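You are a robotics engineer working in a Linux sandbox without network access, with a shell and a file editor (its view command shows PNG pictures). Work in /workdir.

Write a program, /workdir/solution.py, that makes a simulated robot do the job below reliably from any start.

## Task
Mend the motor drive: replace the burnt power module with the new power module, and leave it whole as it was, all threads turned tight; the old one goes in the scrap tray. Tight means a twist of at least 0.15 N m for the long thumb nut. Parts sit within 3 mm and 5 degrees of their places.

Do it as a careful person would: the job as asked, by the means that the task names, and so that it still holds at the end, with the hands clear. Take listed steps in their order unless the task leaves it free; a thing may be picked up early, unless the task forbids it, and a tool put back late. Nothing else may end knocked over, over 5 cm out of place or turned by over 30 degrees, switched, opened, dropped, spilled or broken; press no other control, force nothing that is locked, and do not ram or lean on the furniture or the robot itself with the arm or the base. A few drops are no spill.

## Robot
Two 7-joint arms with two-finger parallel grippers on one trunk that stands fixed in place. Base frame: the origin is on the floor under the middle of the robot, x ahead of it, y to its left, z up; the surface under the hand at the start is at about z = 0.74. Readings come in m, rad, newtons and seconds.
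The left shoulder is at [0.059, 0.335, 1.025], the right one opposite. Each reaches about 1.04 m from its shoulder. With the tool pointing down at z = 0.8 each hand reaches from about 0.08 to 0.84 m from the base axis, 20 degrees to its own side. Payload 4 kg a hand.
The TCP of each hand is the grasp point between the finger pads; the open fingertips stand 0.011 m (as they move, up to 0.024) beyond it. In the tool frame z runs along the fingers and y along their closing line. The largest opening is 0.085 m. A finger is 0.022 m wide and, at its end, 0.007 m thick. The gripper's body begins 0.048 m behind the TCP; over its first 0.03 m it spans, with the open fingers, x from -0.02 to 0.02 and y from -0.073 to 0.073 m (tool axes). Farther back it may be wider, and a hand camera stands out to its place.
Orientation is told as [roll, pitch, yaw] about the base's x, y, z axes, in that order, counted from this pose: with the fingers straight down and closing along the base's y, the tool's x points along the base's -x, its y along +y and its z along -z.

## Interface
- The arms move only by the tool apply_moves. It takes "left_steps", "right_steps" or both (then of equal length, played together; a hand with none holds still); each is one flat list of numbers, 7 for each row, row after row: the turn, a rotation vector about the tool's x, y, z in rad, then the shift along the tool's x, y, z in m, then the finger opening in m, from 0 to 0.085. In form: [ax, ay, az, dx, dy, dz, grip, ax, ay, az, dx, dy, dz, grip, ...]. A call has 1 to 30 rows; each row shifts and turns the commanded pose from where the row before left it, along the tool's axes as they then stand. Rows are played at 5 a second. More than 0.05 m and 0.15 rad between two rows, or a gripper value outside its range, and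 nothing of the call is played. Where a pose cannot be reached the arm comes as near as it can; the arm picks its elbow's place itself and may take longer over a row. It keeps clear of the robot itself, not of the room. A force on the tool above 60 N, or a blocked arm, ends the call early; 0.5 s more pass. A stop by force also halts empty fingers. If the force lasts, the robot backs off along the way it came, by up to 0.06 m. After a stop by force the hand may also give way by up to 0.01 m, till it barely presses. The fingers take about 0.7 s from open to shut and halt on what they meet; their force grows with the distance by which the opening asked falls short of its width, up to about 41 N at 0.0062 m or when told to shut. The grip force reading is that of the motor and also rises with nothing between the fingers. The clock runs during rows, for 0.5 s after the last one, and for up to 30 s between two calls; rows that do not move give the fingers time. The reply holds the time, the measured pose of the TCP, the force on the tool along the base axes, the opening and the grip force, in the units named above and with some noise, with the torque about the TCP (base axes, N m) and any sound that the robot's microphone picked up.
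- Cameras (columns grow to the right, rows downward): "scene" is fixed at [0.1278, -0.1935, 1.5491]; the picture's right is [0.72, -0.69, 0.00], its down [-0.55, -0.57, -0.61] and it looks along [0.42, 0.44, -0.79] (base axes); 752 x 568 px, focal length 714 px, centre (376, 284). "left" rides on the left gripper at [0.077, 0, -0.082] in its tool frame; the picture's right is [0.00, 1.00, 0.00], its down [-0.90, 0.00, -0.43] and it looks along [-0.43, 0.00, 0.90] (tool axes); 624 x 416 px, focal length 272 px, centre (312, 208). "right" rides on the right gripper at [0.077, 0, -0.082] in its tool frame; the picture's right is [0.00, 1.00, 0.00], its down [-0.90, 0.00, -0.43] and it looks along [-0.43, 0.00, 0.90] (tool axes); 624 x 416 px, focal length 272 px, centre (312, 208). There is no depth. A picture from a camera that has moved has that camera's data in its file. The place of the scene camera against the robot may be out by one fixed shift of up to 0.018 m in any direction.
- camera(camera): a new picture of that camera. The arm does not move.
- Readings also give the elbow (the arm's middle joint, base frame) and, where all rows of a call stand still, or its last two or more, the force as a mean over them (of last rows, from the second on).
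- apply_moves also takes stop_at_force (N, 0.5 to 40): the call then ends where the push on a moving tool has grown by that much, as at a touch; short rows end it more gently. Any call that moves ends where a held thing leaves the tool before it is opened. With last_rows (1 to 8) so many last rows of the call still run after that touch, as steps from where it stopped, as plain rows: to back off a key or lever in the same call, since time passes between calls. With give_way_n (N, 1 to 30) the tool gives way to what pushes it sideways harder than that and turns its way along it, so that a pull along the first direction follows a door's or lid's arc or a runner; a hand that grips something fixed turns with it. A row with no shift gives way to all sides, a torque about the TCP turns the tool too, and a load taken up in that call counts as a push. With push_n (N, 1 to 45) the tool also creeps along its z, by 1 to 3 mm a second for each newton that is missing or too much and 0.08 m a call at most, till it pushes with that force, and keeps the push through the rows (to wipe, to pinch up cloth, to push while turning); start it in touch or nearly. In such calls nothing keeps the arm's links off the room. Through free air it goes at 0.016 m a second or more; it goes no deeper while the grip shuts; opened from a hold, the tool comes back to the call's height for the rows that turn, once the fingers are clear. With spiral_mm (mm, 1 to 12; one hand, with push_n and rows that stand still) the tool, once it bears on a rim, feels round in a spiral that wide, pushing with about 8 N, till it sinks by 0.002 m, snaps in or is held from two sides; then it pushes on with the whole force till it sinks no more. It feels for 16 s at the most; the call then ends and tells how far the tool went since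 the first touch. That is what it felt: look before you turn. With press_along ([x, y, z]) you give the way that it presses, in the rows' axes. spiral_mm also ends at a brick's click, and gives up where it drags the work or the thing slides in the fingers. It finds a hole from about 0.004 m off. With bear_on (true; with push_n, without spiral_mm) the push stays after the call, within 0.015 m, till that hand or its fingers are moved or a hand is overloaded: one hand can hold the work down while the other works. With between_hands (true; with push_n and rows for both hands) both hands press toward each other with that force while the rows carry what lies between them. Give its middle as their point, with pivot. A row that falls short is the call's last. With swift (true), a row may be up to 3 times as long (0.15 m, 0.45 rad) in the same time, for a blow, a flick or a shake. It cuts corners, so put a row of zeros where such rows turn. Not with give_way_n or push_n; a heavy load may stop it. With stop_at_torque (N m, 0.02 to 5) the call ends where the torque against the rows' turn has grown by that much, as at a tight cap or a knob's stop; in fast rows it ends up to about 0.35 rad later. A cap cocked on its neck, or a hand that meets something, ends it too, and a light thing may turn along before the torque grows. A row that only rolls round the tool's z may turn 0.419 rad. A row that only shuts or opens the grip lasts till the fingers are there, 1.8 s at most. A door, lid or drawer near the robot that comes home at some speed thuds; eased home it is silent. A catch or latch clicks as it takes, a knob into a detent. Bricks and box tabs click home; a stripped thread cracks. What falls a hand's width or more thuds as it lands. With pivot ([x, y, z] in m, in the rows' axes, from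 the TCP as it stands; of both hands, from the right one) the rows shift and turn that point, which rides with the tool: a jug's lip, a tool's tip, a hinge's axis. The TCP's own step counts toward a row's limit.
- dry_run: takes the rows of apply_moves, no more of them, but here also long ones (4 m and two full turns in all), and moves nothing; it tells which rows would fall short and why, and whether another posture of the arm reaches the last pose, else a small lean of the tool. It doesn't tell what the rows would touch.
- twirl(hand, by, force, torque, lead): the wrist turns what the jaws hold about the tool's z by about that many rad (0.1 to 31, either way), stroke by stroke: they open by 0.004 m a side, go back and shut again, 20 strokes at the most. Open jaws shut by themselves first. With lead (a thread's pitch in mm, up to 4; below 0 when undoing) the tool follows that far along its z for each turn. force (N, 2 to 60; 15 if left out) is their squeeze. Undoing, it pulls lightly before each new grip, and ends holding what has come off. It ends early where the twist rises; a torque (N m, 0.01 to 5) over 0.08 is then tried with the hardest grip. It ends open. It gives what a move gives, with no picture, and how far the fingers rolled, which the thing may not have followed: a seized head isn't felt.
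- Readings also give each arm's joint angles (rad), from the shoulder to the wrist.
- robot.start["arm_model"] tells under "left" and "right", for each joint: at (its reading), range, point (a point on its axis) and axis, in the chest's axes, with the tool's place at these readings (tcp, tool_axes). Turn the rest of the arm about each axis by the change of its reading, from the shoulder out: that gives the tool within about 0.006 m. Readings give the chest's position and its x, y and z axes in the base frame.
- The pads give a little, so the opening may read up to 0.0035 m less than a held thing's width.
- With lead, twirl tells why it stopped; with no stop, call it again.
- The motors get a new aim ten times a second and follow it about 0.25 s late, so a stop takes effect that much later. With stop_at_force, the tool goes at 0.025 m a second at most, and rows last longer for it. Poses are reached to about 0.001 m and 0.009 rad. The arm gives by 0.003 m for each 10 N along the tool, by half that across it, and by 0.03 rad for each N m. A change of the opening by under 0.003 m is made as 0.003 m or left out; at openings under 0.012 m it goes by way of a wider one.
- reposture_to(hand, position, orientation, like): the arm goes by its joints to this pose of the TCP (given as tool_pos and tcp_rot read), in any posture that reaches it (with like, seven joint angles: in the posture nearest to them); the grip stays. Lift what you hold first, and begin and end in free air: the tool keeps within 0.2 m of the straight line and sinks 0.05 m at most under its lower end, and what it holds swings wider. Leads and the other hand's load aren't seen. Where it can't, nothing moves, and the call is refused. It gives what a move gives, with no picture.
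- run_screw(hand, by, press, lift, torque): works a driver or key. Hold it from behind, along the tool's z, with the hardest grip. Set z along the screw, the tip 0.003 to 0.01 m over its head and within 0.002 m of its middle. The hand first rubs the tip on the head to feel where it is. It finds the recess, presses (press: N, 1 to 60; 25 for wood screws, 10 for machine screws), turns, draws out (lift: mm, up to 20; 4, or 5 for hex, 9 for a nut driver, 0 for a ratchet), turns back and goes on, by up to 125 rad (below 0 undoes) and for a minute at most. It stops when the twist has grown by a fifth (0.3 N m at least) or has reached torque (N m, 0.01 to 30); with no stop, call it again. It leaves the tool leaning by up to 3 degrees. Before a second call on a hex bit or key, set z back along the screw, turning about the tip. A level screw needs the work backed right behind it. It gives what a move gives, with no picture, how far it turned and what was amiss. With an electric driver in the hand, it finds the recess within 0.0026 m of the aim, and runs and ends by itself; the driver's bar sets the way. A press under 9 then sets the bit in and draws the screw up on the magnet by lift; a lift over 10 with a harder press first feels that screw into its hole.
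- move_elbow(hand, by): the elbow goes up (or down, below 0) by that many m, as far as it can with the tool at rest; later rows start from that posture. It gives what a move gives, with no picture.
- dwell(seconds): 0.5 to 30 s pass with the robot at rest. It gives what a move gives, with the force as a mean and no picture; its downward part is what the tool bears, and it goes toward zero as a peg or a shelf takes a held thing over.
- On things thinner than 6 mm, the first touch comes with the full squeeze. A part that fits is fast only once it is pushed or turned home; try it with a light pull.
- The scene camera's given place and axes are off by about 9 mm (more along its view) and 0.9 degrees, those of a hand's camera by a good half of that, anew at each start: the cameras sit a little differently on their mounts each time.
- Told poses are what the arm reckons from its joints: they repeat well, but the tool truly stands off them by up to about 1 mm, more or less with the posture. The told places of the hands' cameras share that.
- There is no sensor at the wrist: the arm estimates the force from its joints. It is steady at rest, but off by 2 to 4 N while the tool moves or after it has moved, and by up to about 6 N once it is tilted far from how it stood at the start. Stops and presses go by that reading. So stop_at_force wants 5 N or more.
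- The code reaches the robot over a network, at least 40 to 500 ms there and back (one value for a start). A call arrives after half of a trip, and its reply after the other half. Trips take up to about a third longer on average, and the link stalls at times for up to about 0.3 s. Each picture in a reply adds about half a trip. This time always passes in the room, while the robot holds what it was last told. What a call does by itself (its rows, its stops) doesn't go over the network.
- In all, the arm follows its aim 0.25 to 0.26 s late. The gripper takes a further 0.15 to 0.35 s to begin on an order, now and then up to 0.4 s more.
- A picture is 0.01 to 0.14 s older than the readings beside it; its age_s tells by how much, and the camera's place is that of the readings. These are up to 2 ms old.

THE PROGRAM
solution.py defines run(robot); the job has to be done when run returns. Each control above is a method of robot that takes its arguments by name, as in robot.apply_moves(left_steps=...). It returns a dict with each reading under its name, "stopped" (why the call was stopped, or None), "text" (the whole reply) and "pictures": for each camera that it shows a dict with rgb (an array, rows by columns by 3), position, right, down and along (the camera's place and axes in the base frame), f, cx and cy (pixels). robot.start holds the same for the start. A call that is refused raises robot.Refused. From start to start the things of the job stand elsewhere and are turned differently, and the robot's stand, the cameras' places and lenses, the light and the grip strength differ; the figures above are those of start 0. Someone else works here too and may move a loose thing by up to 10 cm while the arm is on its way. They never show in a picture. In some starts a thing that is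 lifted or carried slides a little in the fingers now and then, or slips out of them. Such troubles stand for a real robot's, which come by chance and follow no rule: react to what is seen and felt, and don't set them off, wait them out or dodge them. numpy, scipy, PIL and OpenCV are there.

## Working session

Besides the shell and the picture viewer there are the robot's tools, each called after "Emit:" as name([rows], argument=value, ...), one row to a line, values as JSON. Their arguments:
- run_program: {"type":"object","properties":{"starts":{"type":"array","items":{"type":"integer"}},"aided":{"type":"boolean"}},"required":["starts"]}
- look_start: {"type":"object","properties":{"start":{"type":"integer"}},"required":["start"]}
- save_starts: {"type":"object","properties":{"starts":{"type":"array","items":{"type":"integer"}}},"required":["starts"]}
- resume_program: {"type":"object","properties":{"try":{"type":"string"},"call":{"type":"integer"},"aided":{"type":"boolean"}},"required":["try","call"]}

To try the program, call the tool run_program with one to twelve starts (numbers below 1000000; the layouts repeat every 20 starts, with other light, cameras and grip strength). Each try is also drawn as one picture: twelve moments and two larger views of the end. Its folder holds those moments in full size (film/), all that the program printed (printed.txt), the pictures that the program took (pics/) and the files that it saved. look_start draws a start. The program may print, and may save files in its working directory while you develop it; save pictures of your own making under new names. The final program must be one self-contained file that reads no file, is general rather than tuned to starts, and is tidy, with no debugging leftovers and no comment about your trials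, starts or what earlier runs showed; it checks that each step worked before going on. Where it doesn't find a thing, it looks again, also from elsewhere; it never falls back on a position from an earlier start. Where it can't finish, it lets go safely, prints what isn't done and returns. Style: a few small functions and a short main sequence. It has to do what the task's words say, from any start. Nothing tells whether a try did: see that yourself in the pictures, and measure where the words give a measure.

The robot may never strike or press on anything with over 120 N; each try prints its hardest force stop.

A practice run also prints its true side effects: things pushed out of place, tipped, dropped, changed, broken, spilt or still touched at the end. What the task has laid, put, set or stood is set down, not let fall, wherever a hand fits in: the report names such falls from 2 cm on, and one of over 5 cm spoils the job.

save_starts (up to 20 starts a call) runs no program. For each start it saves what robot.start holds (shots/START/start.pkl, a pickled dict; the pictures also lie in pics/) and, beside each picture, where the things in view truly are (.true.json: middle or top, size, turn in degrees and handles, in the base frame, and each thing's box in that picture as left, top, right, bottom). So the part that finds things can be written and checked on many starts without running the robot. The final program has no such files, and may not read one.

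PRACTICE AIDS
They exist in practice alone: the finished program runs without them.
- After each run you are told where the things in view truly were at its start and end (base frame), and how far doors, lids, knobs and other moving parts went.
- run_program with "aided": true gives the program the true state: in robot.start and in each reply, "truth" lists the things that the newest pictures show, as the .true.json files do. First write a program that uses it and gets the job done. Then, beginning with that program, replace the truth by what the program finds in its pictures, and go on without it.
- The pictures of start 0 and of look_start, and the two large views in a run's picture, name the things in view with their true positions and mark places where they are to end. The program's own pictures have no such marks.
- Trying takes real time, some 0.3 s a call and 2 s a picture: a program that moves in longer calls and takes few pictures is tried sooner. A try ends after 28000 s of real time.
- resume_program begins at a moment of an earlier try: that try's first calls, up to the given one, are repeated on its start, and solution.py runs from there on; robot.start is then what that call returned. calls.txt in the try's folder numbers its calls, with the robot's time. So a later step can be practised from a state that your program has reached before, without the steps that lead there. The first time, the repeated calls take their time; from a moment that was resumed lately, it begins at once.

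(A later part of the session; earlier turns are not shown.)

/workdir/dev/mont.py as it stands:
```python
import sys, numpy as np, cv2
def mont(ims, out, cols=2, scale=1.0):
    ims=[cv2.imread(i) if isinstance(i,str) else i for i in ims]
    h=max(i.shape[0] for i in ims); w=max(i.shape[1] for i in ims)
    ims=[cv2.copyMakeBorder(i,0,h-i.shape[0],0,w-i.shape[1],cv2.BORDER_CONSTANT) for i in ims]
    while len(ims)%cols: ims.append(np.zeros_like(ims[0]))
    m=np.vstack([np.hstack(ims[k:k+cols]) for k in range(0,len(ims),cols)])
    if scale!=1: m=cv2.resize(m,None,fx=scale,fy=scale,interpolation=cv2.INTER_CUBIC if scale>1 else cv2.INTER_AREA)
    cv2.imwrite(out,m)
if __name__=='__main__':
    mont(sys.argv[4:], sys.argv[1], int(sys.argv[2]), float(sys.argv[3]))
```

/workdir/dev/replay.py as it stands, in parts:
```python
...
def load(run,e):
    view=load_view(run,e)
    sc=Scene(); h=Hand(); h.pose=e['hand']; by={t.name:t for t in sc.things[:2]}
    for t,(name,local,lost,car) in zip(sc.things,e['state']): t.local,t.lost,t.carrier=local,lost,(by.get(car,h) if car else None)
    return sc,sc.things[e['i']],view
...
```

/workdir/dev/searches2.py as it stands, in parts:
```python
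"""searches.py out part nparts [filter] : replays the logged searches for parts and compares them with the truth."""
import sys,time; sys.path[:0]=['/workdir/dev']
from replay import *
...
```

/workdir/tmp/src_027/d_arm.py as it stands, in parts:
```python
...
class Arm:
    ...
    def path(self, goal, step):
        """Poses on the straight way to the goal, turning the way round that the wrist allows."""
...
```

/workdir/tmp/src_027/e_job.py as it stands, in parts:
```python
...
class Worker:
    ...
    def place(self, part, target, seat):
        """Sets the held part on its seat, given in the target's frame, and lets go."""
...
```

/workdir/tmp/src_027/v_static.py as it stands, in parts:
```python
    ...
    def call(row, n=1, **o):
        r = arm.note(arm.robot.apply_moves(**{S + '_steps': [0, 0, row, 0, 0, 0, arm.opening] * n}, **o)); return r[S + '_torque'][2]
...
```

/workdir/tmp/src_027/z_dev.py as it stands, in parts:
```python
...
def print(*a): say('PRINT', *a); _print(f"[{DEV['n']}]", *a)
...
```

View /workdir/tmp/ends028.png

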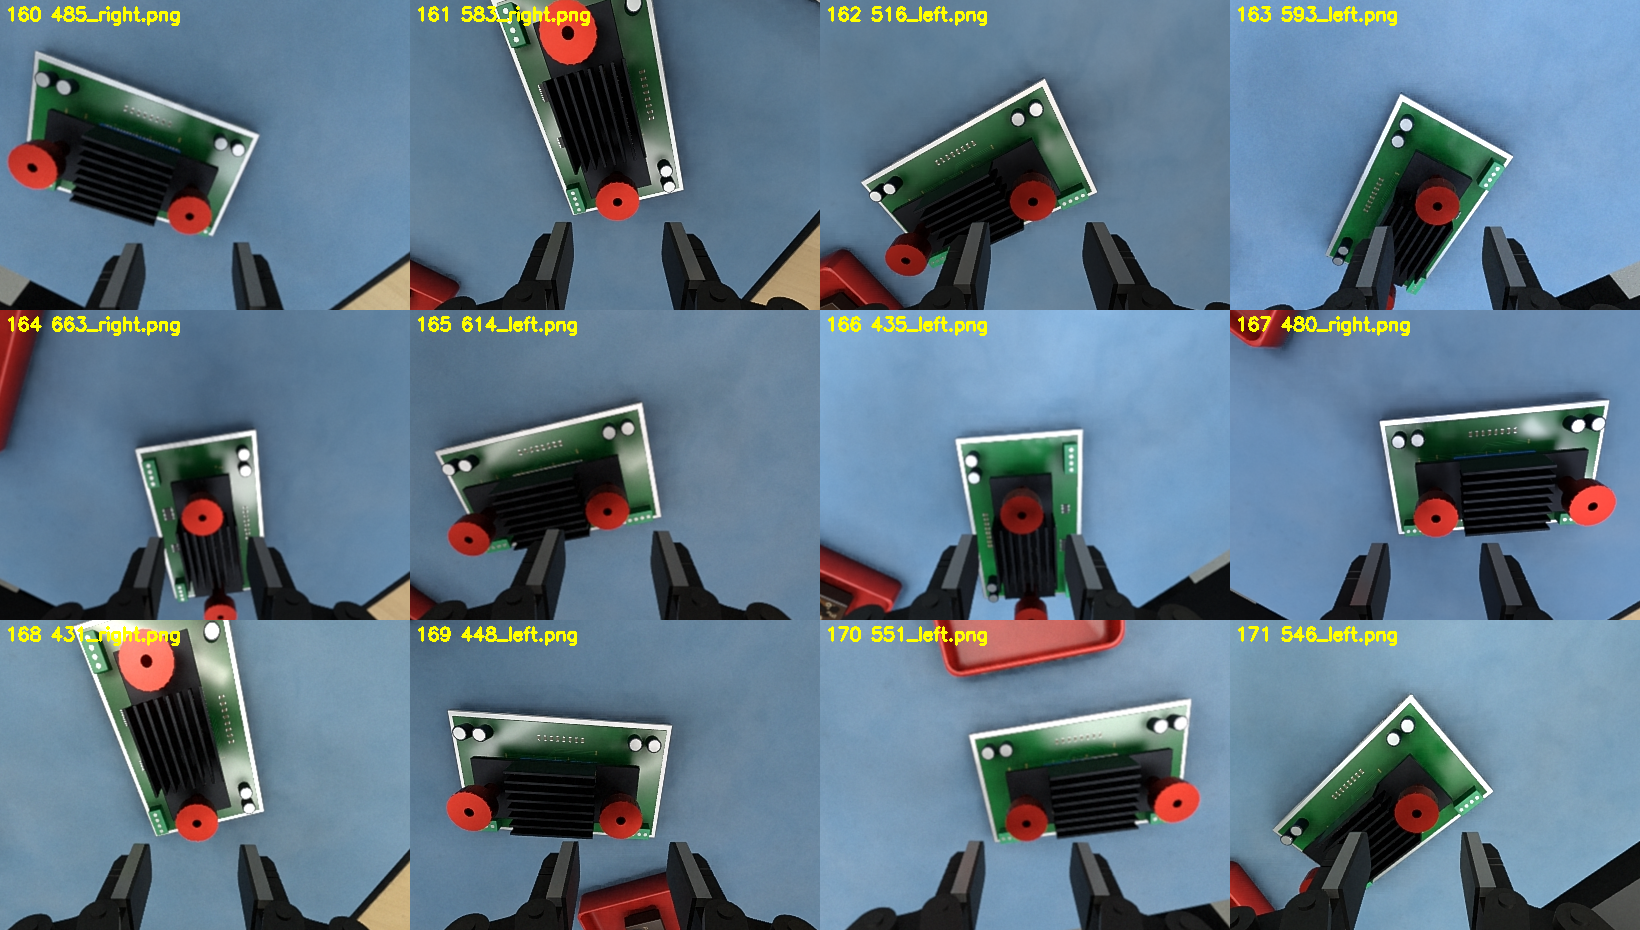

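```bash
cd /workdir && cat dev/replay.py; echo ------; cat src/z_dev.py; echo -----; ls runs/028_start164/pics | head; cat runs/028_start164/pics/$(ls runs/028_start164/pics | grep json | sed -n 40p)
```

```text
"""Replays logged refit/search calls on the real pictures."""
import sys,pickle,json,glob,os; sys.path[:0]=['/workdir']
import solution as S
from solution import *
S.say=lambda *a:None
import builtins; print=builtins.print
def entries(run): return pickle.load(open(f'/workdir/runs/{run}/log.pkl','rb'))
def picture(run,n,side=None):
    fs=sorted(glob.glob(f'/workdir/runs/{run}/pics/*.png'),key=lambda f:int(os.path.basename(f).split('_')[0])); fs=[f for f in fs if 'scene' not in f]
    if not n: return fs[:2]
    cams=[int(l.split()[0]) for l in open(f'/workdir/runs/{run}/calls.txt') if l.split()[-1]=='camera']
    return [fs[2+cams.index(n)]]
class Hand: pass
def load_view(run,e):
    best=None
    for f in picture(run,e['n']):
        j=json.load(open(f[:-4]+'.json')); j['rgb']=cv2.imread(f)[...,::-1]
        d=norm(np.array(j['position'])-e['hand'][:3,3])
        if best is None or d<best[0]: best=(d,j)
    return View(best[1],(hand_shape(e['width']),e['hand']),e['mount'].copy())
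def views_of(run,e): return [load_view(run,m) for m in e.get('views',[e])]
def load(run,e):
    view=load_view(run,e)
    sc=Scene(); h=Hand(); h.pose=e['hand']; by={t.name:t for t in sc.things[:2]}
    for t,(name,local,lost,car) in zip(sc.things,e['state']): t.local,t.lost,t.carrier=local,lost,(by.get(car,h) if car else None)
    return sc,sc.things[e['i']],view
def draw(view,bodies,others=(),K=3,crop=True,gain=1):
    im=cv2.resize(np.uint8(np.clip(view.rgb*gain,0,255)),None,fx=K,fy=K,interpolation=cv2.INTER_CUBIC)
    P,N=view.edges(bodies,others); px=view.pixels(P); off,w=view.matches(px,N,0.7)
    for p,s in zip(px,w): cv2.circle(im,tuple(np.int32((p+.5)*K)),1,(int(255*(1-s)),int(255*s),255*int(s<.2)),-1)
    if crop and len(px):
        lo=np.maximum(np.int32((px.min(0)-15)*K),0); hi=np.int32((px.max(0)+15)*K); im=im[lo[1]:hi[1],lo[0]:hi[0]]
    return im[...,::-1]
def sheet(ims,out,cols=2,size=(640,480)):
    tiles=[]
    for im in ims:
        s=min(size[0]/im.shape[1],size[1]/im.shape[0]); r=cv2.resize(im,None,fx=s,fy=s,interpolation=cv2.INTER_AREA); t=np.zeros((size[1],size[0],3),np.uint8); t[:r.shape[0],:r.shape[1]]=r[:size[1],:size[0]]; tiles.append(t)
    while len(tiles)%cols: tiles.append(tiles[0]*0)
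    cv2.imwrite(out,np.vstack([np.hstack(tiles[i:i+cols]) for i in range(0,len(tiles),cols)]))
if __name__=='__main__':
    ims=[]
    for spec in sys.argv[1:]:
        run,n,i=spec.split(':'); e=[e for e in entries(run) if e['n']==int(n) and e['i']==int(i)][0]; sc,t,v=load(run,e)
        vs=views_of(run,e); S.DEV['truth']=e['truth']
        s,T=sc.examine(t,t.pose,vs,e['args'][0],6) if e['kind']=='follow' else best_of(sc.matches(t,vs)) if t.lost else sc.identify(t,sc.drive.pose@e['args'][0],vs,RESTING,2)
        print(spec,t.name,round(s,2),versus(t,T) if T is not None else '')
        ims+=[draw(v,[(t.shape,T)],sc.around(t),gain=float(os.environ.get('GAIN',1))) if T is not None and not os.environ.get('RAW') else np.uint8(v.rgb)[...,::-1] for v in vs]
    sheet(ims,'/workdir/tmp/r.png',cols=3,size=(420,300))
------


# ======== development hooks ========
import pickle, time, traceback
np.set_printoptions(precision=1, suppress=True, linewidth=200)
DEV = dict(n=0, truth=[], clock=0, log=[], pic=None, depth=0)
NAMES = {'motor drive': 'motor drive base', 'cooler': 'module cooler', 'thumb nut': 'long thumb nut'}
DEVFILE = []
def say(*a):
    if not DEVFILE: DEVFILE.append(open('dev.txt', 'w'))
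    _print(f"[{DEV['n']:3d} {DEV['clock']:6.1f}]", *a, file=DEVFILE[0], flush=True)
_print = print
def print(*a): say('PRINT', *a); _print(f"[{DEV['n']}]", *a)
def truth_line():
    return ' | '.join(f"{t['name'][:8]} {t['centre']} y{t['yaw']:.0f} t{t['tilt']}" for t in DEV['truth'] if t['name'] in
                      ('motor drive base', 'module cooler', 'long thumb nut', 'new power module', 'burnt power module', 'scrap tray'))
def versus(thing, T):
    mid = mapped(T, [0, 0, {'motor drive': .024, 'cooler': .014, 'thumb nut': .017, 'scrap tray': .014}.get(thing.name, .0095)])
    ts = [t for t in DEV['truth'] if t['name'] == NAMES.get(thing.name, thing.name)]
    if not ts: return f'at {mid * 1e3} tilt {np.degrees(tilt(T)):.1f}'
    t = min(ts, key=lambda t: norm(mid - t['centre']))
    yaw = '' if thing.shape is NUT else f" yaw {np.degrees(wrap(heading(T) - np.radians(t['yaw']))):.1f}({t['yaw']:.0f})"
    return f"err {(mid - t['centre']) * 1e3}{yaw} tilt {np.degrees(tilt(T)):.1f}/{t['tilt']}"
class Proxy:
    def __init__(s, robot): s.r, s.start, s.Refused = robot, robot.start, robot.Refused; DEV['truth'] = robot.start.get('truth', [])
    def __getattr__(s, name):
        def call(**kw):
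            r = getattr(s.r, name)(**kw); DEV['n'] += 1; DEV['clock'] = r.get('clock', DEV['clock'])
            if name == 'camera': DEV['truth'] = r.get('truth', []); DEV['pic'] = DEV['n']
            else:
                side = kw.get('hand') or ('left' if 'left_steps' in kw else 'right')
                extra = [l for l in r['text'].split('\n') if l and not l.startswith(('left_', 'right_', 'clock', 'chest', 'right joints', 'left joints', 'stopped in row', 'stopped: '))]
                if len(kw.get(side + '_steps', [])) == 7 and abs(kw[side + '_steps'][2]) == 0.07: say('     push', r[side + '_tool_pos'][2], r[side + '_tcp_rot'][2], 'Tz', r[side + '_torque'][2], 'Fz', r[side + '_wrist_force'][2], 'w', r[side + '_width'], r[side + '_gripper_force'], r['stopped'] or '', *extra)
                elif name != 'apply_moves' or r['stopped'] or extra:
                    say('  ', name, side, {k: round(float(v), 2) for k, v in kw.items() if k in ('by', 'force', 'torque')} or '', r[side + '_tool_pos'], r[side + '_tcp_rot'], 'F', r[side + '_wrist_force'],
                        'w', r[side + '_width'], 'q', np.array(r[side + '_joint angles']), (r['stopped'] or '').replace('the force on the tool changed by', 'force')[:110], ' / '.join(extra)[:200])
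            return r
        return call
def _hook(cls, name):
    def deco(f):
        old = getattr(cls, name)
        setattr(cls, name, lambda self, *a, **k: f(old, self, *a, **k))
    return deco
@_hook(Scene, 'examine')
def _(old, self, *a, **k):
    r = old(self, *a, **k); DEV['best'] = max(DEV.get('best', 0), r[0]); return r
@_hook(Scene, 'identify')
def _(old, self, *a, **k):
    r = old(self, *a, **k); DEV['score'] = r[0]; DEV['ident'] = max(DEV.get('ident', 0), r[0]); return r
def _state(scene):
    return [(t.name, t.local if t.local is None else t.local.copy(), t.lost, getattr(t.carrier, 'name', getattr(t.carrier, 'side', None))) for t in scene.things]
@_hook(Scene, 'refit')
def _(old, self, thing, view, *a, **k):
    DEV['log'].append(dict(kind='follow', n=DEV['pic'], i=self.things.index(thing), state=_state(self), args=a, mount=view.mount.copy(), told=view.told, hand=view.hand[1], width=DEV.get('width'), truth=DEV['truth']))
    DEV['best'] = 0
    if not old(self, thing, view, *a, **k):
        say(f"     follow {thing.name} FAILED {DEV['best']:.2f}", truth_line()); return False
    held = f' held {thing.local[:3, 3] * 1e3} lean {np.degrees(np.arcsin(thing.local[0, 2])):.1f}' if isinstance(thing.carrier, Arm) else ''
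    say(f"     follow {thing.name} {DEV['best']:.2f} {versus(thing, thing.pose)}{held}"); return True
@_hook(Scene, 'search')
def _(old, self, thing, views, *a, **k):
    view = views[-1]
    DEV['log'].append(dict(kind='search', n=DEV['pic'], views=[v.meta for v in views], bare=self.bare.copy(), i=self.things.index(thing), state=_state(self), args=(), mount=view.mount.copy(), told=view.told, hand=view.hand[1], width=DEV.get('width'), truth=DEV['truth']))
    DEV['ident'] = 0; t = time.process_time(); r = old(self, thing, views, *a, **k)
    say(f"     search {thing.name} {r} {DEV['ident']:.2f} {time.process_time() - t:.1f}s", versus(thing, thing.pose) if r else truth_line()); return r
@_hook(Scene, 'seat_score')
def _(old, self, part, seat, views):
    view = views[-1]
    DEV['log'].append(dict(kind='seat', n=DEV['pic'], i=self.things.index(part), state=_state(self), args=(seat,), mount=view.mount.copy(), told=view.told, hand=view.hand[1], width=DEV.get('width'), truth=DEV['truth']))
    r = old(self, part, seat, views); say(f"     seat {part.name} {r:.2f} ({DEV['score']:.2f})", versus(part, self.drive.pose @ seat)); return r
@_hook(Arm, 'view')
def _(old, self, *a):
    DEV['width'] = self.width; v = old(self, *a); v.meta = dict(n=DEV['pic'], hand=v.hand[1], width=self.width, mount=v.mount.copy()); return v
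for _name in ('set_aside', 'install', 'run_down', 'tighten', 'recover', 'stand_up'):
    if hasattr(Worker, _name):
        @_hook(Worker, _name)
        def _(old, self, *a, _name=_name, **k):
            say('STEP', _name, [x.name for x in a if hasattr(x, 'name')]); r = old(self, *a, **k)
            say('done', truth_line()); return r
@_hook(Arm, 'wring')
def _(old, self, *a):
    r = old(self, *a); say('     TWIST', r); return r
@_hook(Worker, 'calibrate')
def _(old, self, arm):
    old(self, arm); say('     mount', arm.mount[:3, 3] * 1e3, np.degrees(turn_of(arm.mount)))
_run = run
def run(robot):
    try: _run(Proxy(robot))
    except Exception: print(traceback.format_exc())
    finally: say('END cpu', time.process_time()); pickle.dump(DEV['log'], open('log.pkl', 'wb'))
-----
000_left.json
000_left.png
000_right.json
000_right.png
000_scene.json
000_scene.png
006_right.json
006_right.png
009_right.json
009_right.png
{"position": [0.2961, -0.0051, 0.8673], "right": [-0.7094, 0.7048, -0.0006], "down": [0.6373, 0.6418, 0.4266], "along": [0.3011, 0.3021, -0.9045], "f": 272.1, "cx": 312.0, "cy": 208.0, "age_s": 0.031}
```

```bash
cd /workdir && sed -n 160,440p runs/028_start164/calls.txt | awk '{printf "%s:%s:%s ", $1,$2,substr($4,1,1)} END{print ""}' | fold -w 200
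```

```text
160:722.9:c 161:724.5:a 162:725.7:a 163:729.1:r 164:730.7:a 165:734.3:a 166:734.4:c 167:735.9:a 168:736.0:c 169:738.5:a 170:738.7:c 171:740.0:a 172:741.7:a 173:743.1:a 174:743.3:c 175:746.0:a 176:746.
2:c 177:747.8:a 178:747.9:c 179:749.4:a 180:749.5:c 181:752.1:a 182:752.2:c 183:753.5:a 184:753.6:c 185:755.0:a 186:755.1:c 187:756.5:a 188:756.6:c 189:758.0:a 190:758.2:c 191:759.5:a 192:760.6:a 193:
762.6:a 194:762.7:c 195:764.0:a 196:764.1:c 197:765.4:a 198:765.5:c 199:766.9:a 200:767.1:c 201:768.4:a 202:768.5:c 203:769.9:a 204:770.9:a 205:772.9:a 206:773.0:c 207:774.2:a 208:774.4:c 209:775.8:a 
210:776.0:c 211:777.3:a 212:777.4:c 213:779.9:a 214:780.0:c 215:781.4:a 216:783.0:a 217:783.1:c 218:785.7:a 219:785.9:c 220:787.5:a 221:787.8:c 222:790.1:a 223:790.3:c 224:791.7:a 225:792.8:a 226:792.
9:c 227:794.3:a 228:795.2:a 229:796.3:a 230:796.4:c 231:797.9:a 232:798.0:c 233:800.3:a 234:800.5:c 235:801.7:a 236:803.7:a 237:805.1:a 238:805.2:c 239:807.8:a 240:808.0:c 241:809.5:a 242:809.6:c 243:
811.0:a 244:811.1:c 245:813.6:a 246:813.7:c 247:814.9:a 248:815.0:c 249:816.4:a 250:816.5:c 251:817.8:a 252:818.0:c 253:819.3:a 254:819.4:c 255:820.7:a 256:822.9:a 257:823.0:c 258:824.2:a 259:824.4:c 
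260:825.6:a 261:825.8:c 262:827.1:a 263:827.2:c 264:828.6:a 265:828.7:c 266:830.1:a 267:831.1:a 268:833.1:a 269:833.2:c 270:834.4:a 271:834.5:c 272:835.9:a 273:836.0:c 274:837.3:a 275:837.5:c 276:839.
9:a 277:840.0:c 278:841.2:a 279:842.8:a 280:843.0:c 281:845.7:a 282:845.8:c 283:847.4:a 284:847.5:c 285:849.6:a 286:849.8:c 287:851.1:a 288:852.2:a 289:852.3:c 290:853.7:a 291:854.7:a 292:855.8:a 293:
855.9:c 294:857.3:a 295:857.4:c 296:859.6:a 297:859.7:c 298:861.0:a 299:862.8:a 300:864.3:a 301:864.4:c 302:867.0:a 303:867.1:c 304:868.6:a 305:868.8:c 306:870.1:a 307:870.2:c 308:871.5:a 309:871.6:c 
310:874.0:a 311:874.1:c 312:875.7:a 313:876.7:a 314:876.8:c 315:878.4:a 316:879.6:a 317:881.5:a 318:881.6:c 319:883.0:a 320:883.1:c 321:885.4:a 322:885.5:c 323:886.7:a 324:888.6:a 325:890.3:a 326:890.
4:c 327:893.3:a 328:893.4:c 329:894.7:a 330:894.8:c 331:896.1:a 332:896.3:c 333:899.9:a 334:900.0:c 335:901.4:a 336:902.5:a 337:902.6:c 338:904.1:a 339:905.6:a 340:907.2:a 341:907.4:c 342:908.7:a 343:
908.9:c 344:911.2:a 345:911.4:c 346:912.6:a 347:914.0:a 348:915.6:a 349:915.8:c 350:918.2:a 351:918.3:c 352:919.7:a 353:919.8:c 354:922.3:a 355:922.4:c 356:923.6:a 357:923.8:c 358:925.1:a 359:925.2:c 
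360:926.5:a 361:928.5:a 362:928.6:c 363:929.8:a 364:929.9:c 365:931.3:a 366:931.4:c 367:932.8:a 368:934.9:a 369:935.0:c 370:936.3:a 371:936.4:c 372:937.8:a 373:938.0:c 374:939.4:a 375:939.6:c 376:941.
0:a 377:941.1:c 378:943.8:a 379:944.1:c 380:945.4:a 381:946.6:a 382:946.8:c 383:950.2:a 384:950.3:c 385:952.2:a 386:952.4:c 387:953.7:a 388:953.9:c 389:956.4:a 390:956.5:c 391:958.0:a 392:959.0:a 393:
959.2:c 394:960.8:a 395:961.6:a 396:964.9:a 397:965.0:c 398:966.5:a 399:966.6:c 400:969.1:a 401:969.2:c 402:970.5:a 403:971.8:a 404:973.5:a 405:973.6:c 406:976.2:a 407:976.4:c 408:977.9:a 409:978.0:c 
410:980.7:a 411:980.8:c 412:982.1:a 413:982.4:c 414:983.8:a 415:984.0:c 416:985.3:a 417:985.4:c 418:986.9:a 419:987.1:c 420:988.5:a 421:989.5:a 422:992.2:a 423:992.4:c 424:993.8:a 425:994.9:a 426:995.
0:c 427:996.5:a 428:997.3:a 429:998.4:a 430:998.5:c 431:1000.0:a 432:1000.1:c 433:1002.6:a 434:1002.7:c 435:1004.0:a 436:1067.3:t 437:1067.5:c 438:1068.8:a 439:1140.9:t 440:1141.0:c 
```

```bash
cd /workdir && export OMP_NUM_THREADS=1 && cat > dev/calls_pics.py <<'E'
"""calls_pics.py run out cols x0 y0 x1 y1 scale call...: crops of the pictures taken at these calls, with the camera's place."""
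import sys, glob, os, json, cv2
sys.path.insert(0,'/workdir/dev')
from mont import mont
run,out,cols=sys.argv[1],sys.argv[2],int(sys.argv[3]); x0,y0,x1,y1=map(int,sys.argv[4:8]); K=float(sys.argv[8])
fs=sorted(glob.glob(f'/workdir/runs/{run}/pics/*.png'),key=lambda f:int(os.path.basename(f).split('_')[0])); fs=[f for f in fs if 'scene' not in f]
cams=[int(l.split()[0]) for l in open(f'/workdir/runs/{run}/calls.txt') if l.split()[-1]=='camera']
ims=[]
for n in map(int,sys.argv[9:]):
    f=fs[2+cams.index(n)]; j=json.load(open(f[:-4]+'.json'))
    im=cv2.resize(cv2.imread(f)[y0:y1,x0:x1],None,fx=K,fy=K,interpolation=cv2.INTER_CUBIC)
    cv2.putText(im,f'{n} z{j["position"][2]:.4f}',(5,18),0,0.55,(0,255,255),2); ims.append(im)
mont(ims,out,cols,1.0)
E
python - <<'E'
import glob, os, json
run='028_start164'
fs=sorted(glob.glob(f'/workdir/runs/{run}/pics/*.png'),key=lambda f:int(os.path.basename(f).split('_')[0])); fs=[f for f in fs if 'scene' not in f]
cams=[int(l.split()[0]) for l in open(f'/workdir/runs/{run}/calls.txt') if l.split()[-1]=='camera']
for n,f in zip(cams,fs[2:]):
    if 164<n<430:
        j=json.load(open(f[:-4]+'.json')); print(n, j['position'], end=' | ')
E
python dev/calls_pics.py 028_start164 tmp/r.png 4 210 110 410 290 2 174 178 182 186 190 194 202 206 246 257 269 314
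```

```text
166 [0.4496, -0.112, 0.9509] | 168 [0.4497, -0.1126, 0.8821] | 170 [0.4503, -0.1128, 0.8467] | 174 [0.4491, -0.1156, 0.9074] | 176 [0.4918, 0.0181, 0.908] | 178 [0.4924, 0.0138, 0.8777] | 180 [0.4911, 0.0133, 0.8774] | 182 [0.4918, 0.0131, 0.869] | 184 [0.4911, 0.0123, 0.8809] | 186 [0.4923, 0.0136, 0.8771] | 188 [0.4901, 0.0134, 0.8769] | 190 [0.4916, 0.0121, 0.8779] | 194 [0.4922, 0.0128, 0.8689] | 196 [0.4903, 0.0123, 0.88] | 198 [0.491, 0.0133, 0.8779] | 200 [0.4912, 0.0119, 0.8781] | 202 [0.4905, 0.0124, 0.8766] | 206 [0.4914, 0.0139, 0.8689] | 208 [0.4909, 0.0135, 0.8805] | 210 [0.4911, 0.0137, 0.8776] | 212 [0.4915, 0.0119, 0.8768] | 214 [0.4923, 0.0124, 0.8686] | 217 [0.4911, 0.0131, 0.9515] | 219 [0.5121, -0.0795, 0.9103] | 221 [0.5117, -0.0783, 0.8625] | 223 [0.5121, -0.0786, 0.8538] | 226 [0.5121, -0.0785, 0.889] | 230 [0.5127, -0.0773, 0.9508] | 232 [0.513, -0.0752, 0.8824] | 234 [0.5148, -0.0761, 0.8472] | 238 [0.5141, -0.0785, 0.9077] | 240 [0.49, 0.0138, 0.9073] | 242 [0.4913, 0.0132, 0.8757] | 244 [0.4915, 0.012, 0.8743] | 246 [0.4914, 0.0121, 0.8659] | 248 [0.4916, 0.0128, 0.8766] | 250 [0.4901, 0.0119, 0.8762] | 252 [0.4916, 0.013, 0.8753] | 254 [0.4901, 0.0124, 0.8752] | 257 [0.4901, 0.0125, 0.8662] | 259 [0.4888, 0.0121, 0.8772] | 261 [0.4903, 0.0115, 0.8756] | 263 [0.4909, 0.0132, 0.8747] | 265 [0.4909, 0.0124, 0.8756] | 269 [0.4906, 0.013, 0.8661] | 271 [0.4903, 0.013, 0.8777] | 273 [0.4909, 0.0126, 0.8759] | 275 [0.4902, 0.0119, 0.8754] | 277 [0.4906, 0.0121, 0.866] | 280 [0.4907, 0.0132, 0.9513] | 282 [0.5128, -0.0797, 0.9081] | 284 [0.5115, -0.0782, 0.8608] | 286 [0.512, -0.0779, 0.8507] | 289 [0.5126, -0.0777, 0.8864] | 293 [0.5129, -0.077, 0.9511] | 295 [0.5136, -0.075, 0.8819] | 297 [0.5141, -0.0768, 0.8485] | 301 [0.5135, -0.076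, 0.9065] | 303 [0.4922, 0.0141, 0.906] | 305 [0.4934, 0.0139, 0.8732] | 307 [0.4924, 0.0128, 0.8731] | 309 [0.4913, 0.0139, 0.8726] | 311 [0.4913, 0.014, 0.8626] | 314 [0.4909, 0.0133, 0.898] | 318 [0.5945, 0.1473, 0.9505] | 320 [0.5976, 0.1457, 0.8816] | 322 [0.5966, 0.1441, 0.8473] | 326 [0.5964, 0.1447, 0.9076] | 328 [0.4922, 0.014, 0.9078] | 330 [0.4944, 0.0151, 0.9032] | 332 [0.4927, 0.0139, 0.9045] | 334 [0.4926, 0.0139, 0.8821] | 337 [0.4928, 0.0141, 0.9175] | 341 [0.4031, 0.1032, 0.9497] | 343 [0.4054, 0.1014, 0.9008] | 345 [0.4045, 0.1012, 0.8656] | 349 [0.4029, 0.1017, 0.9385] | 351 [0.464, -0.0183, 0.9389] | 353 [0.4634, -0.0162, 0.9236] | 355 [0.4634, -0.0164, 0.9141] | 357 [0.4635, -0.0164, 0.9267] | 359 [0.4645, -0.0172, 0.9229] | 362 [0.4646, -0.0183, 0.914] | 364 [0.4641, -0.0182, 0.926] | 366 [0.4643, -0.0172, 0.9229] | 369 [0.4648, -0.0162, 0.9141] | 371 [0.4651, -0.0164, 0.9261] | 373 [0.4652, -0.0169, 0.9231] | 375 [0.4639, -0.0167, 0.9229] | 377 [0.4639, -0.0167, 0.923] | 379 [0.4645, -0.0168, 0.9134] | 382 [0.4641, -0.0169, 0.9512] | 384 [0.2887, 0.0856, 0.94] | 386 [0.2917, 0.0868, 0.8754] | 388 [0.2903, 0.0868, 0.8791] | 390 [0.2899, 0.0872, 0.8658] | 393 [0.2902, 0.0865, 0.9006] | 397 [0.3985, 0.1029, 0.9509] | 399 [0.3995, 0.1011, 0.9001] | 401 [0.3984, 0.1009, 0.8653] | 405 [0.399, 0.0993, 0.9384] | 407 [0.4635, -0.0182, 0.9388] | 409 [0.4634, -0.0175, 0.922] | 411 [0.464, -0.0171, 0.9129] | 413 [0.4634, -0.0174, 0.9248] | 415 [0.4645, -0.0181, 0.9225] | 417 [0.4636, -0.0182, 0.9221] | 419 [0.4644, -0.0172, 0.9218] | 423 [0.4638, -0.0194, 0.9096] | 426 [0.4626, -0.0188, 0.9446] | 
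```

View /workdir/tmp/r.png

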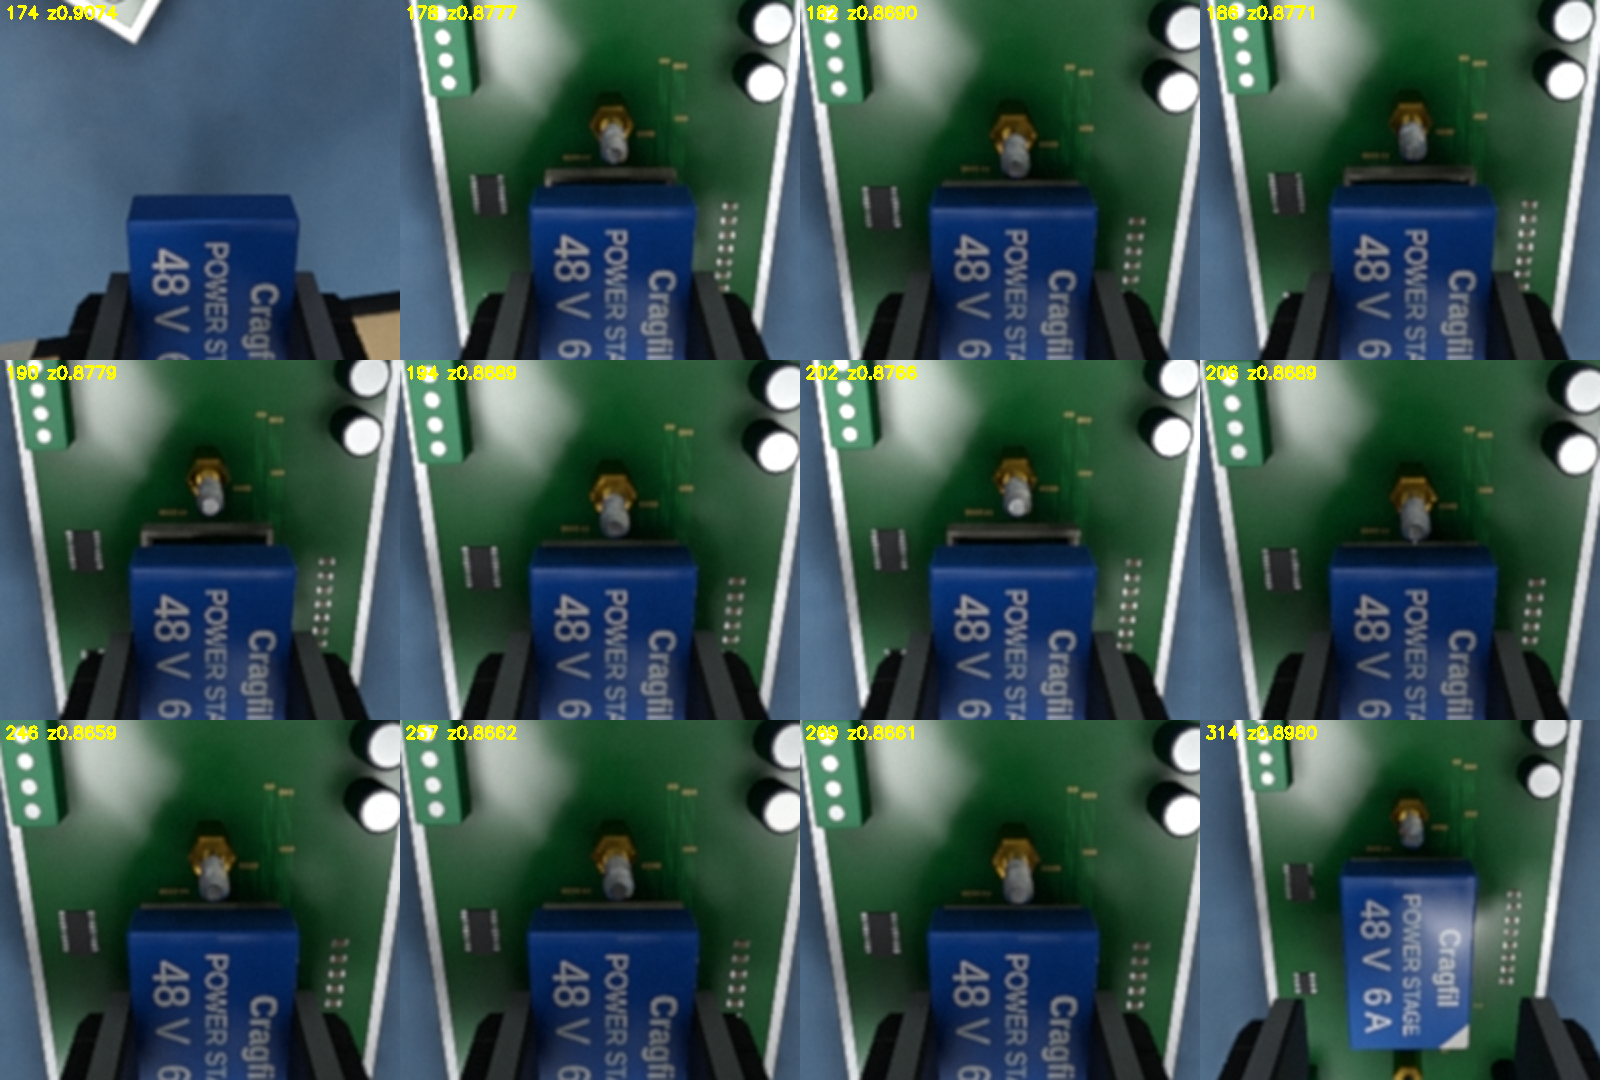

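```bash
cd /workdir && export OMP_NUM_THREADS=1 && python dev/calls_pics.py 028_start164 tmp/r.png 3 250 150 380 330 4 182 246 311 180 244 309
```

```text
(no output)
```

View /workdir/tmp/r.png

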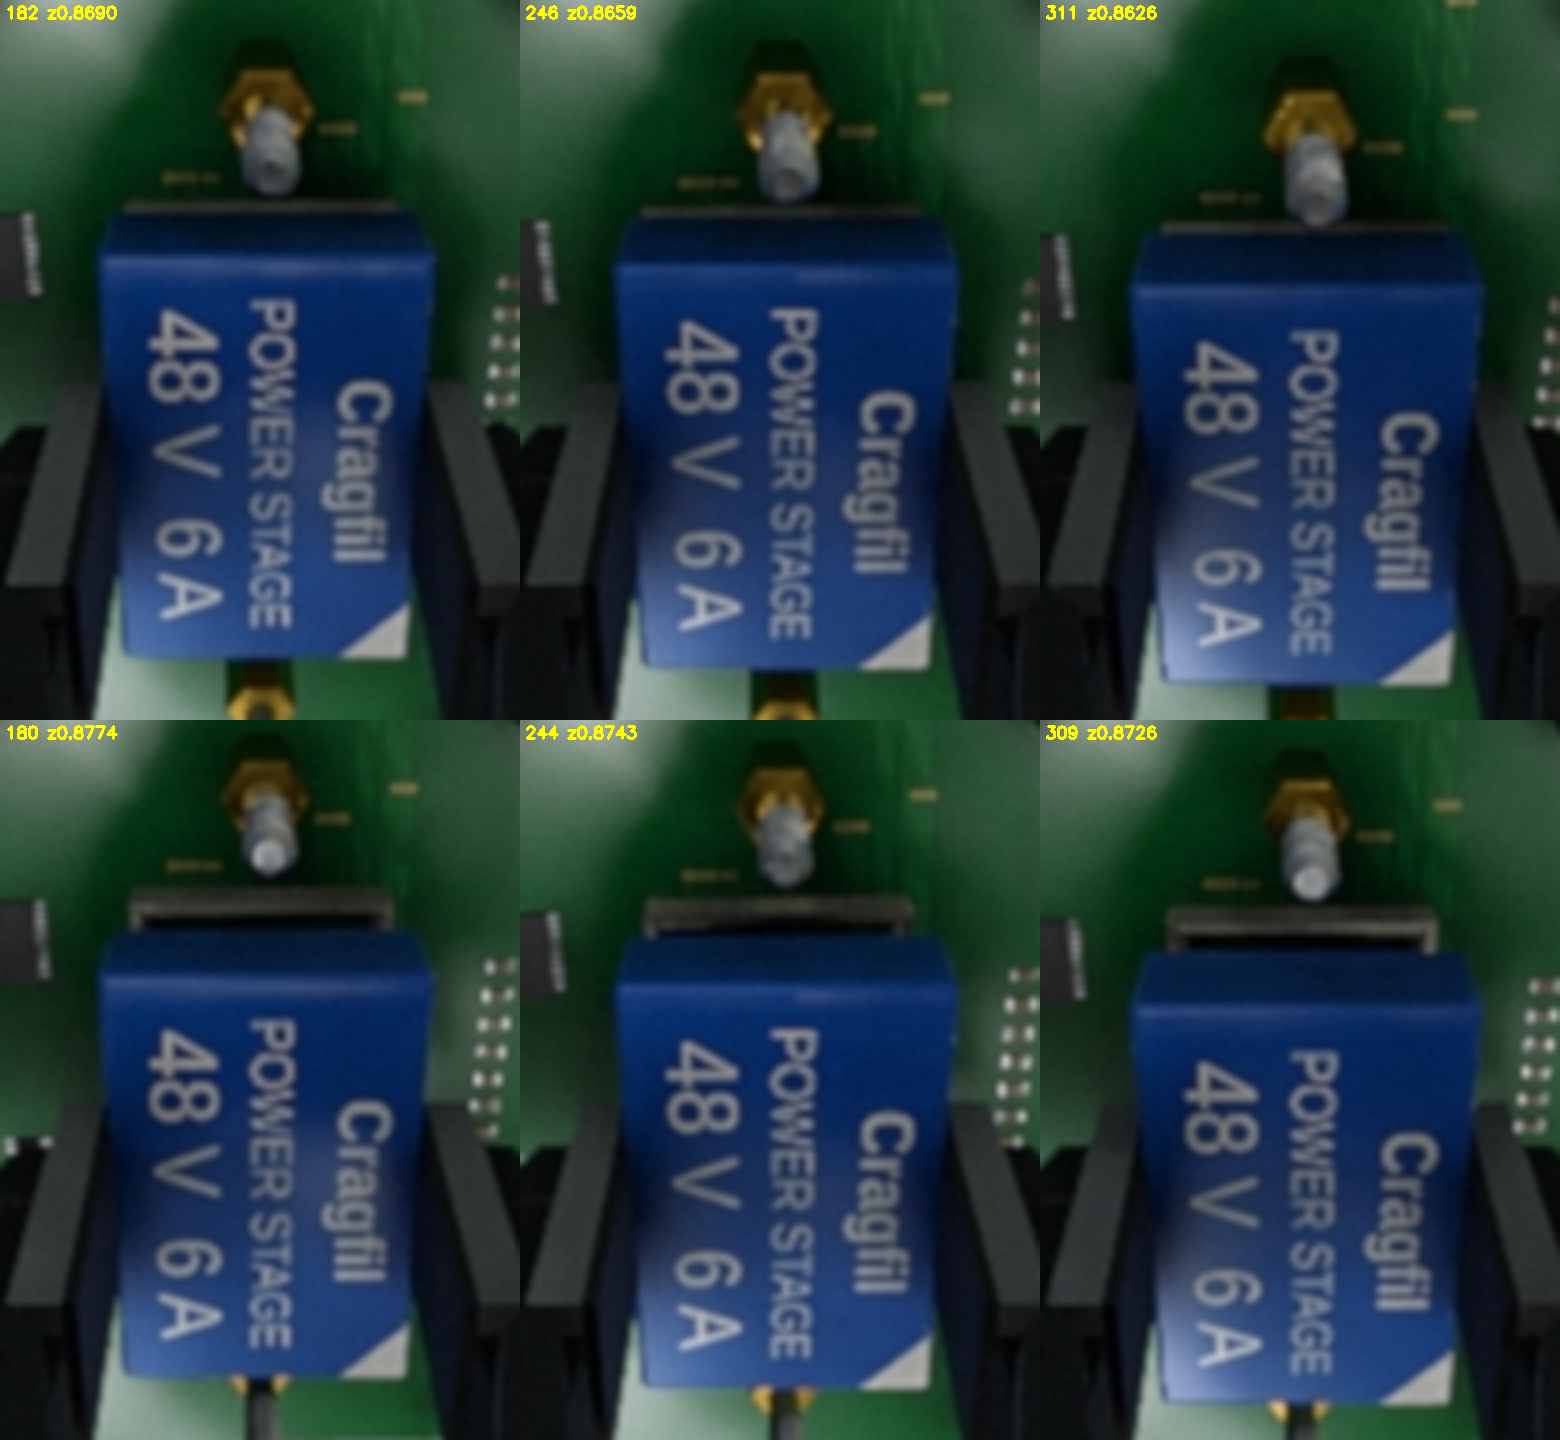

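```bash
cd /workdir && export OMP_NUM_THREADS=1; ls runs | awk -F_ '{print $1}' | uniq -c | tail -14 | tr '\n' ' '; echo; ls runs/*/log.pkl | awk -F/ '{print $2}' | awk -F_ '{print $1}' | uniq -c | tr '\n' ' '; echo; grep -h -B3 -A3 "STEP install \['new" runs/018_start72/dev.txt | cut -c1-200 | head -5; n=$(grep -n "STEP install \['new" runs/018_start72/dev.txt | head -1 | cut -d: -f1); sed -n "$n,+22p" runs/018_start72/dev.txt | cut -c1-220
```

```text
      5 019       7 020       8 021       2 022      12 023      12 024       1 025      10 026      12 027      12 028       1 mock0       1 mock1       1 mockA       1 mockB 
     10 010       4 011       4 012      10 013       7 014      12 015      12 016      12 017      12 018       5 019       7 020       8 021       2 022      12 023      10 026      12 027       1 mock0       1 mock1       1 mockA       1 mockB 
[158  694.6]      follow burnt power module 0.55 err [-0.7  0.1  0.5] yaw 0.4(-69) tilt 0.1/0 held [ -0.1  -0.1 -26.6] lean -0.3
[161  697.7]      follow burnt power module 0.59 err [-0.8 -0.2  0.5] yaw 0.4(-69) tilt 0.0/0
[161  697.7] done motor dr [0.499, 0.122, 0.764] y-104 t0 | new powe [0.56, -0.036, 0.749] y-76 t0 | module c [0.501, 0.33, 0.754] y-90 t0 | long thu [0.451, -0.031, 0.757] y24 t0 | long thu [0.481, -
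[161  697.7] STEP install ['new power module', 'motor drive']
[165  703.0]      follow new power module 0.61 err [-0.5  0.3  0.5] yaw -0.3(-76) tilt 0.0/0
[161  697.7] STEP install ['new power module', 'motor drive']
[165  703.0]      follow new power module 0.61 err [-0.5  0.3  0.5] yaw -0.3(-76) tilt 0.0/0
[167  704.8]      follow new power module 0.60 err [-0.7  0.1  0.5] yaw -0.2(-76) tilt 0.0/0
[169  707.5]      follow new power module 0.56 err [-0.5  0.3  0.5] yaw 0.0(-76) tilt 0.0/0
[173  712.5]      follow new power module 0.58 err [-0.3 -0.1  0.7] yaw -0.5(-76) tilt 0.1/0 held [ -0.8  -0.1 -26.4] lean -0.1
[175  715.8]      follow new power module 0.57 err [-1.   0.2  1.2] yaw -0.3(-103) tilt 0.1/0 held [ -0.8  -0.1 -26.5] lean -0.1
[175  715.8]      follow motor drive 0.62 err [-1.1  0.1 -0. ] yaw 0.3(-104) tilt 0.0/0
[177  717.6]      follow new power module 0.53 err [-0.9 -0.1  0.5] yaw 0.1(-104) tilt 0.1/0 held [ -1.   -0.2 -26.1] lean -0.1
[177  717.6]      follow motor drive 0.61 err [-1.1  0.3 -0. ] yaw 0.4(-104) tilt 0.0/0
[179  719.3]      follow new power module 0.56 err [-1.  -0.2  1.4] yaw 0.4(-104) tilt 0.1/0 held [ -1.1  -0.1 -26. ] lean -0.1
[179  719.3]      follow motor drive 0.61 err [-0.9  0.2 -0. ] yaw 0.3(-104) tilt 0.0/0
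[181  721.0]      follow new power module 0.55 err [-1.1 -0.2  1.3] yaw 0.4(-104) tilt 0.1/0 held [ -1.1  -0.1 -26. ] lean -0.1
[181  721.0]      follow motor drive 0.62 err [-1.1  0.2 -0. ] yaw 0.3(-104) tilt 0.0/0
[183  725.0]    apply_moves left  [0.4987, 0.1226, 0.782] [0.004, -0.005, 1.342] F [-0.1, -2.8, 1.8] w 0.0372 q [ 0.3  0.8 -0.3  1.7  0.3  0.7  1.1] stopped in row 8 (left hand): force as much as was asked; the commanded
[184  725.0]      follow new power module 0.57 err [-0.7  0.4  1.5] yaw 0.3(-104) tilt 0.4/1 held [ -1.   -0.1 -26.1] lean -0.1
[187  728.0]      follow motor drive 0.62 err [-1.3  0.4 -0. ] yaw 0.4(-104) tilt 0.0/0
[187  728.0]      seat new power module 0.58 (0.58) err [-1.3  0.4  0.2] yaw 0.4(-104) tilt 0.0/0
[187  728.0] done motor dr [0.499, 0.122, 0.764] y-104 t0 | new powe [0.499, 0.122, 0.764] y-104 t0 | module c [0.501, 0.33, 0.754] y-90 t0 | long thu [0.451, -0.031, 0.757] y24 t0 | long thu [0.481, -0.111, 0.757] y21 t
[187  728.0] STEP install ['cooler', 'motor drive']
[191  733.4]      follow cooler 0.62 err [-0.6  0.1  0. ] yaw -0.5(-90) tilt 0.0/0
[193  735.2]      follow cooler 0.65 err [-0.4  0.4  0. ] yaw -0.5(-90) tilt 0.0/0
[195  738.0]      follow cooler 0.61 err [-0.5  0.5  0. ] yaw -0.6(-90) tilt 0.0/0
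[199  743.3]      follow cooler 0.61 err [-0.3  0.4  0.8] yaw -0.5(-90) tilt 0.0/0 held [  0.2  -0.2 -26.5] lean 0.2
```

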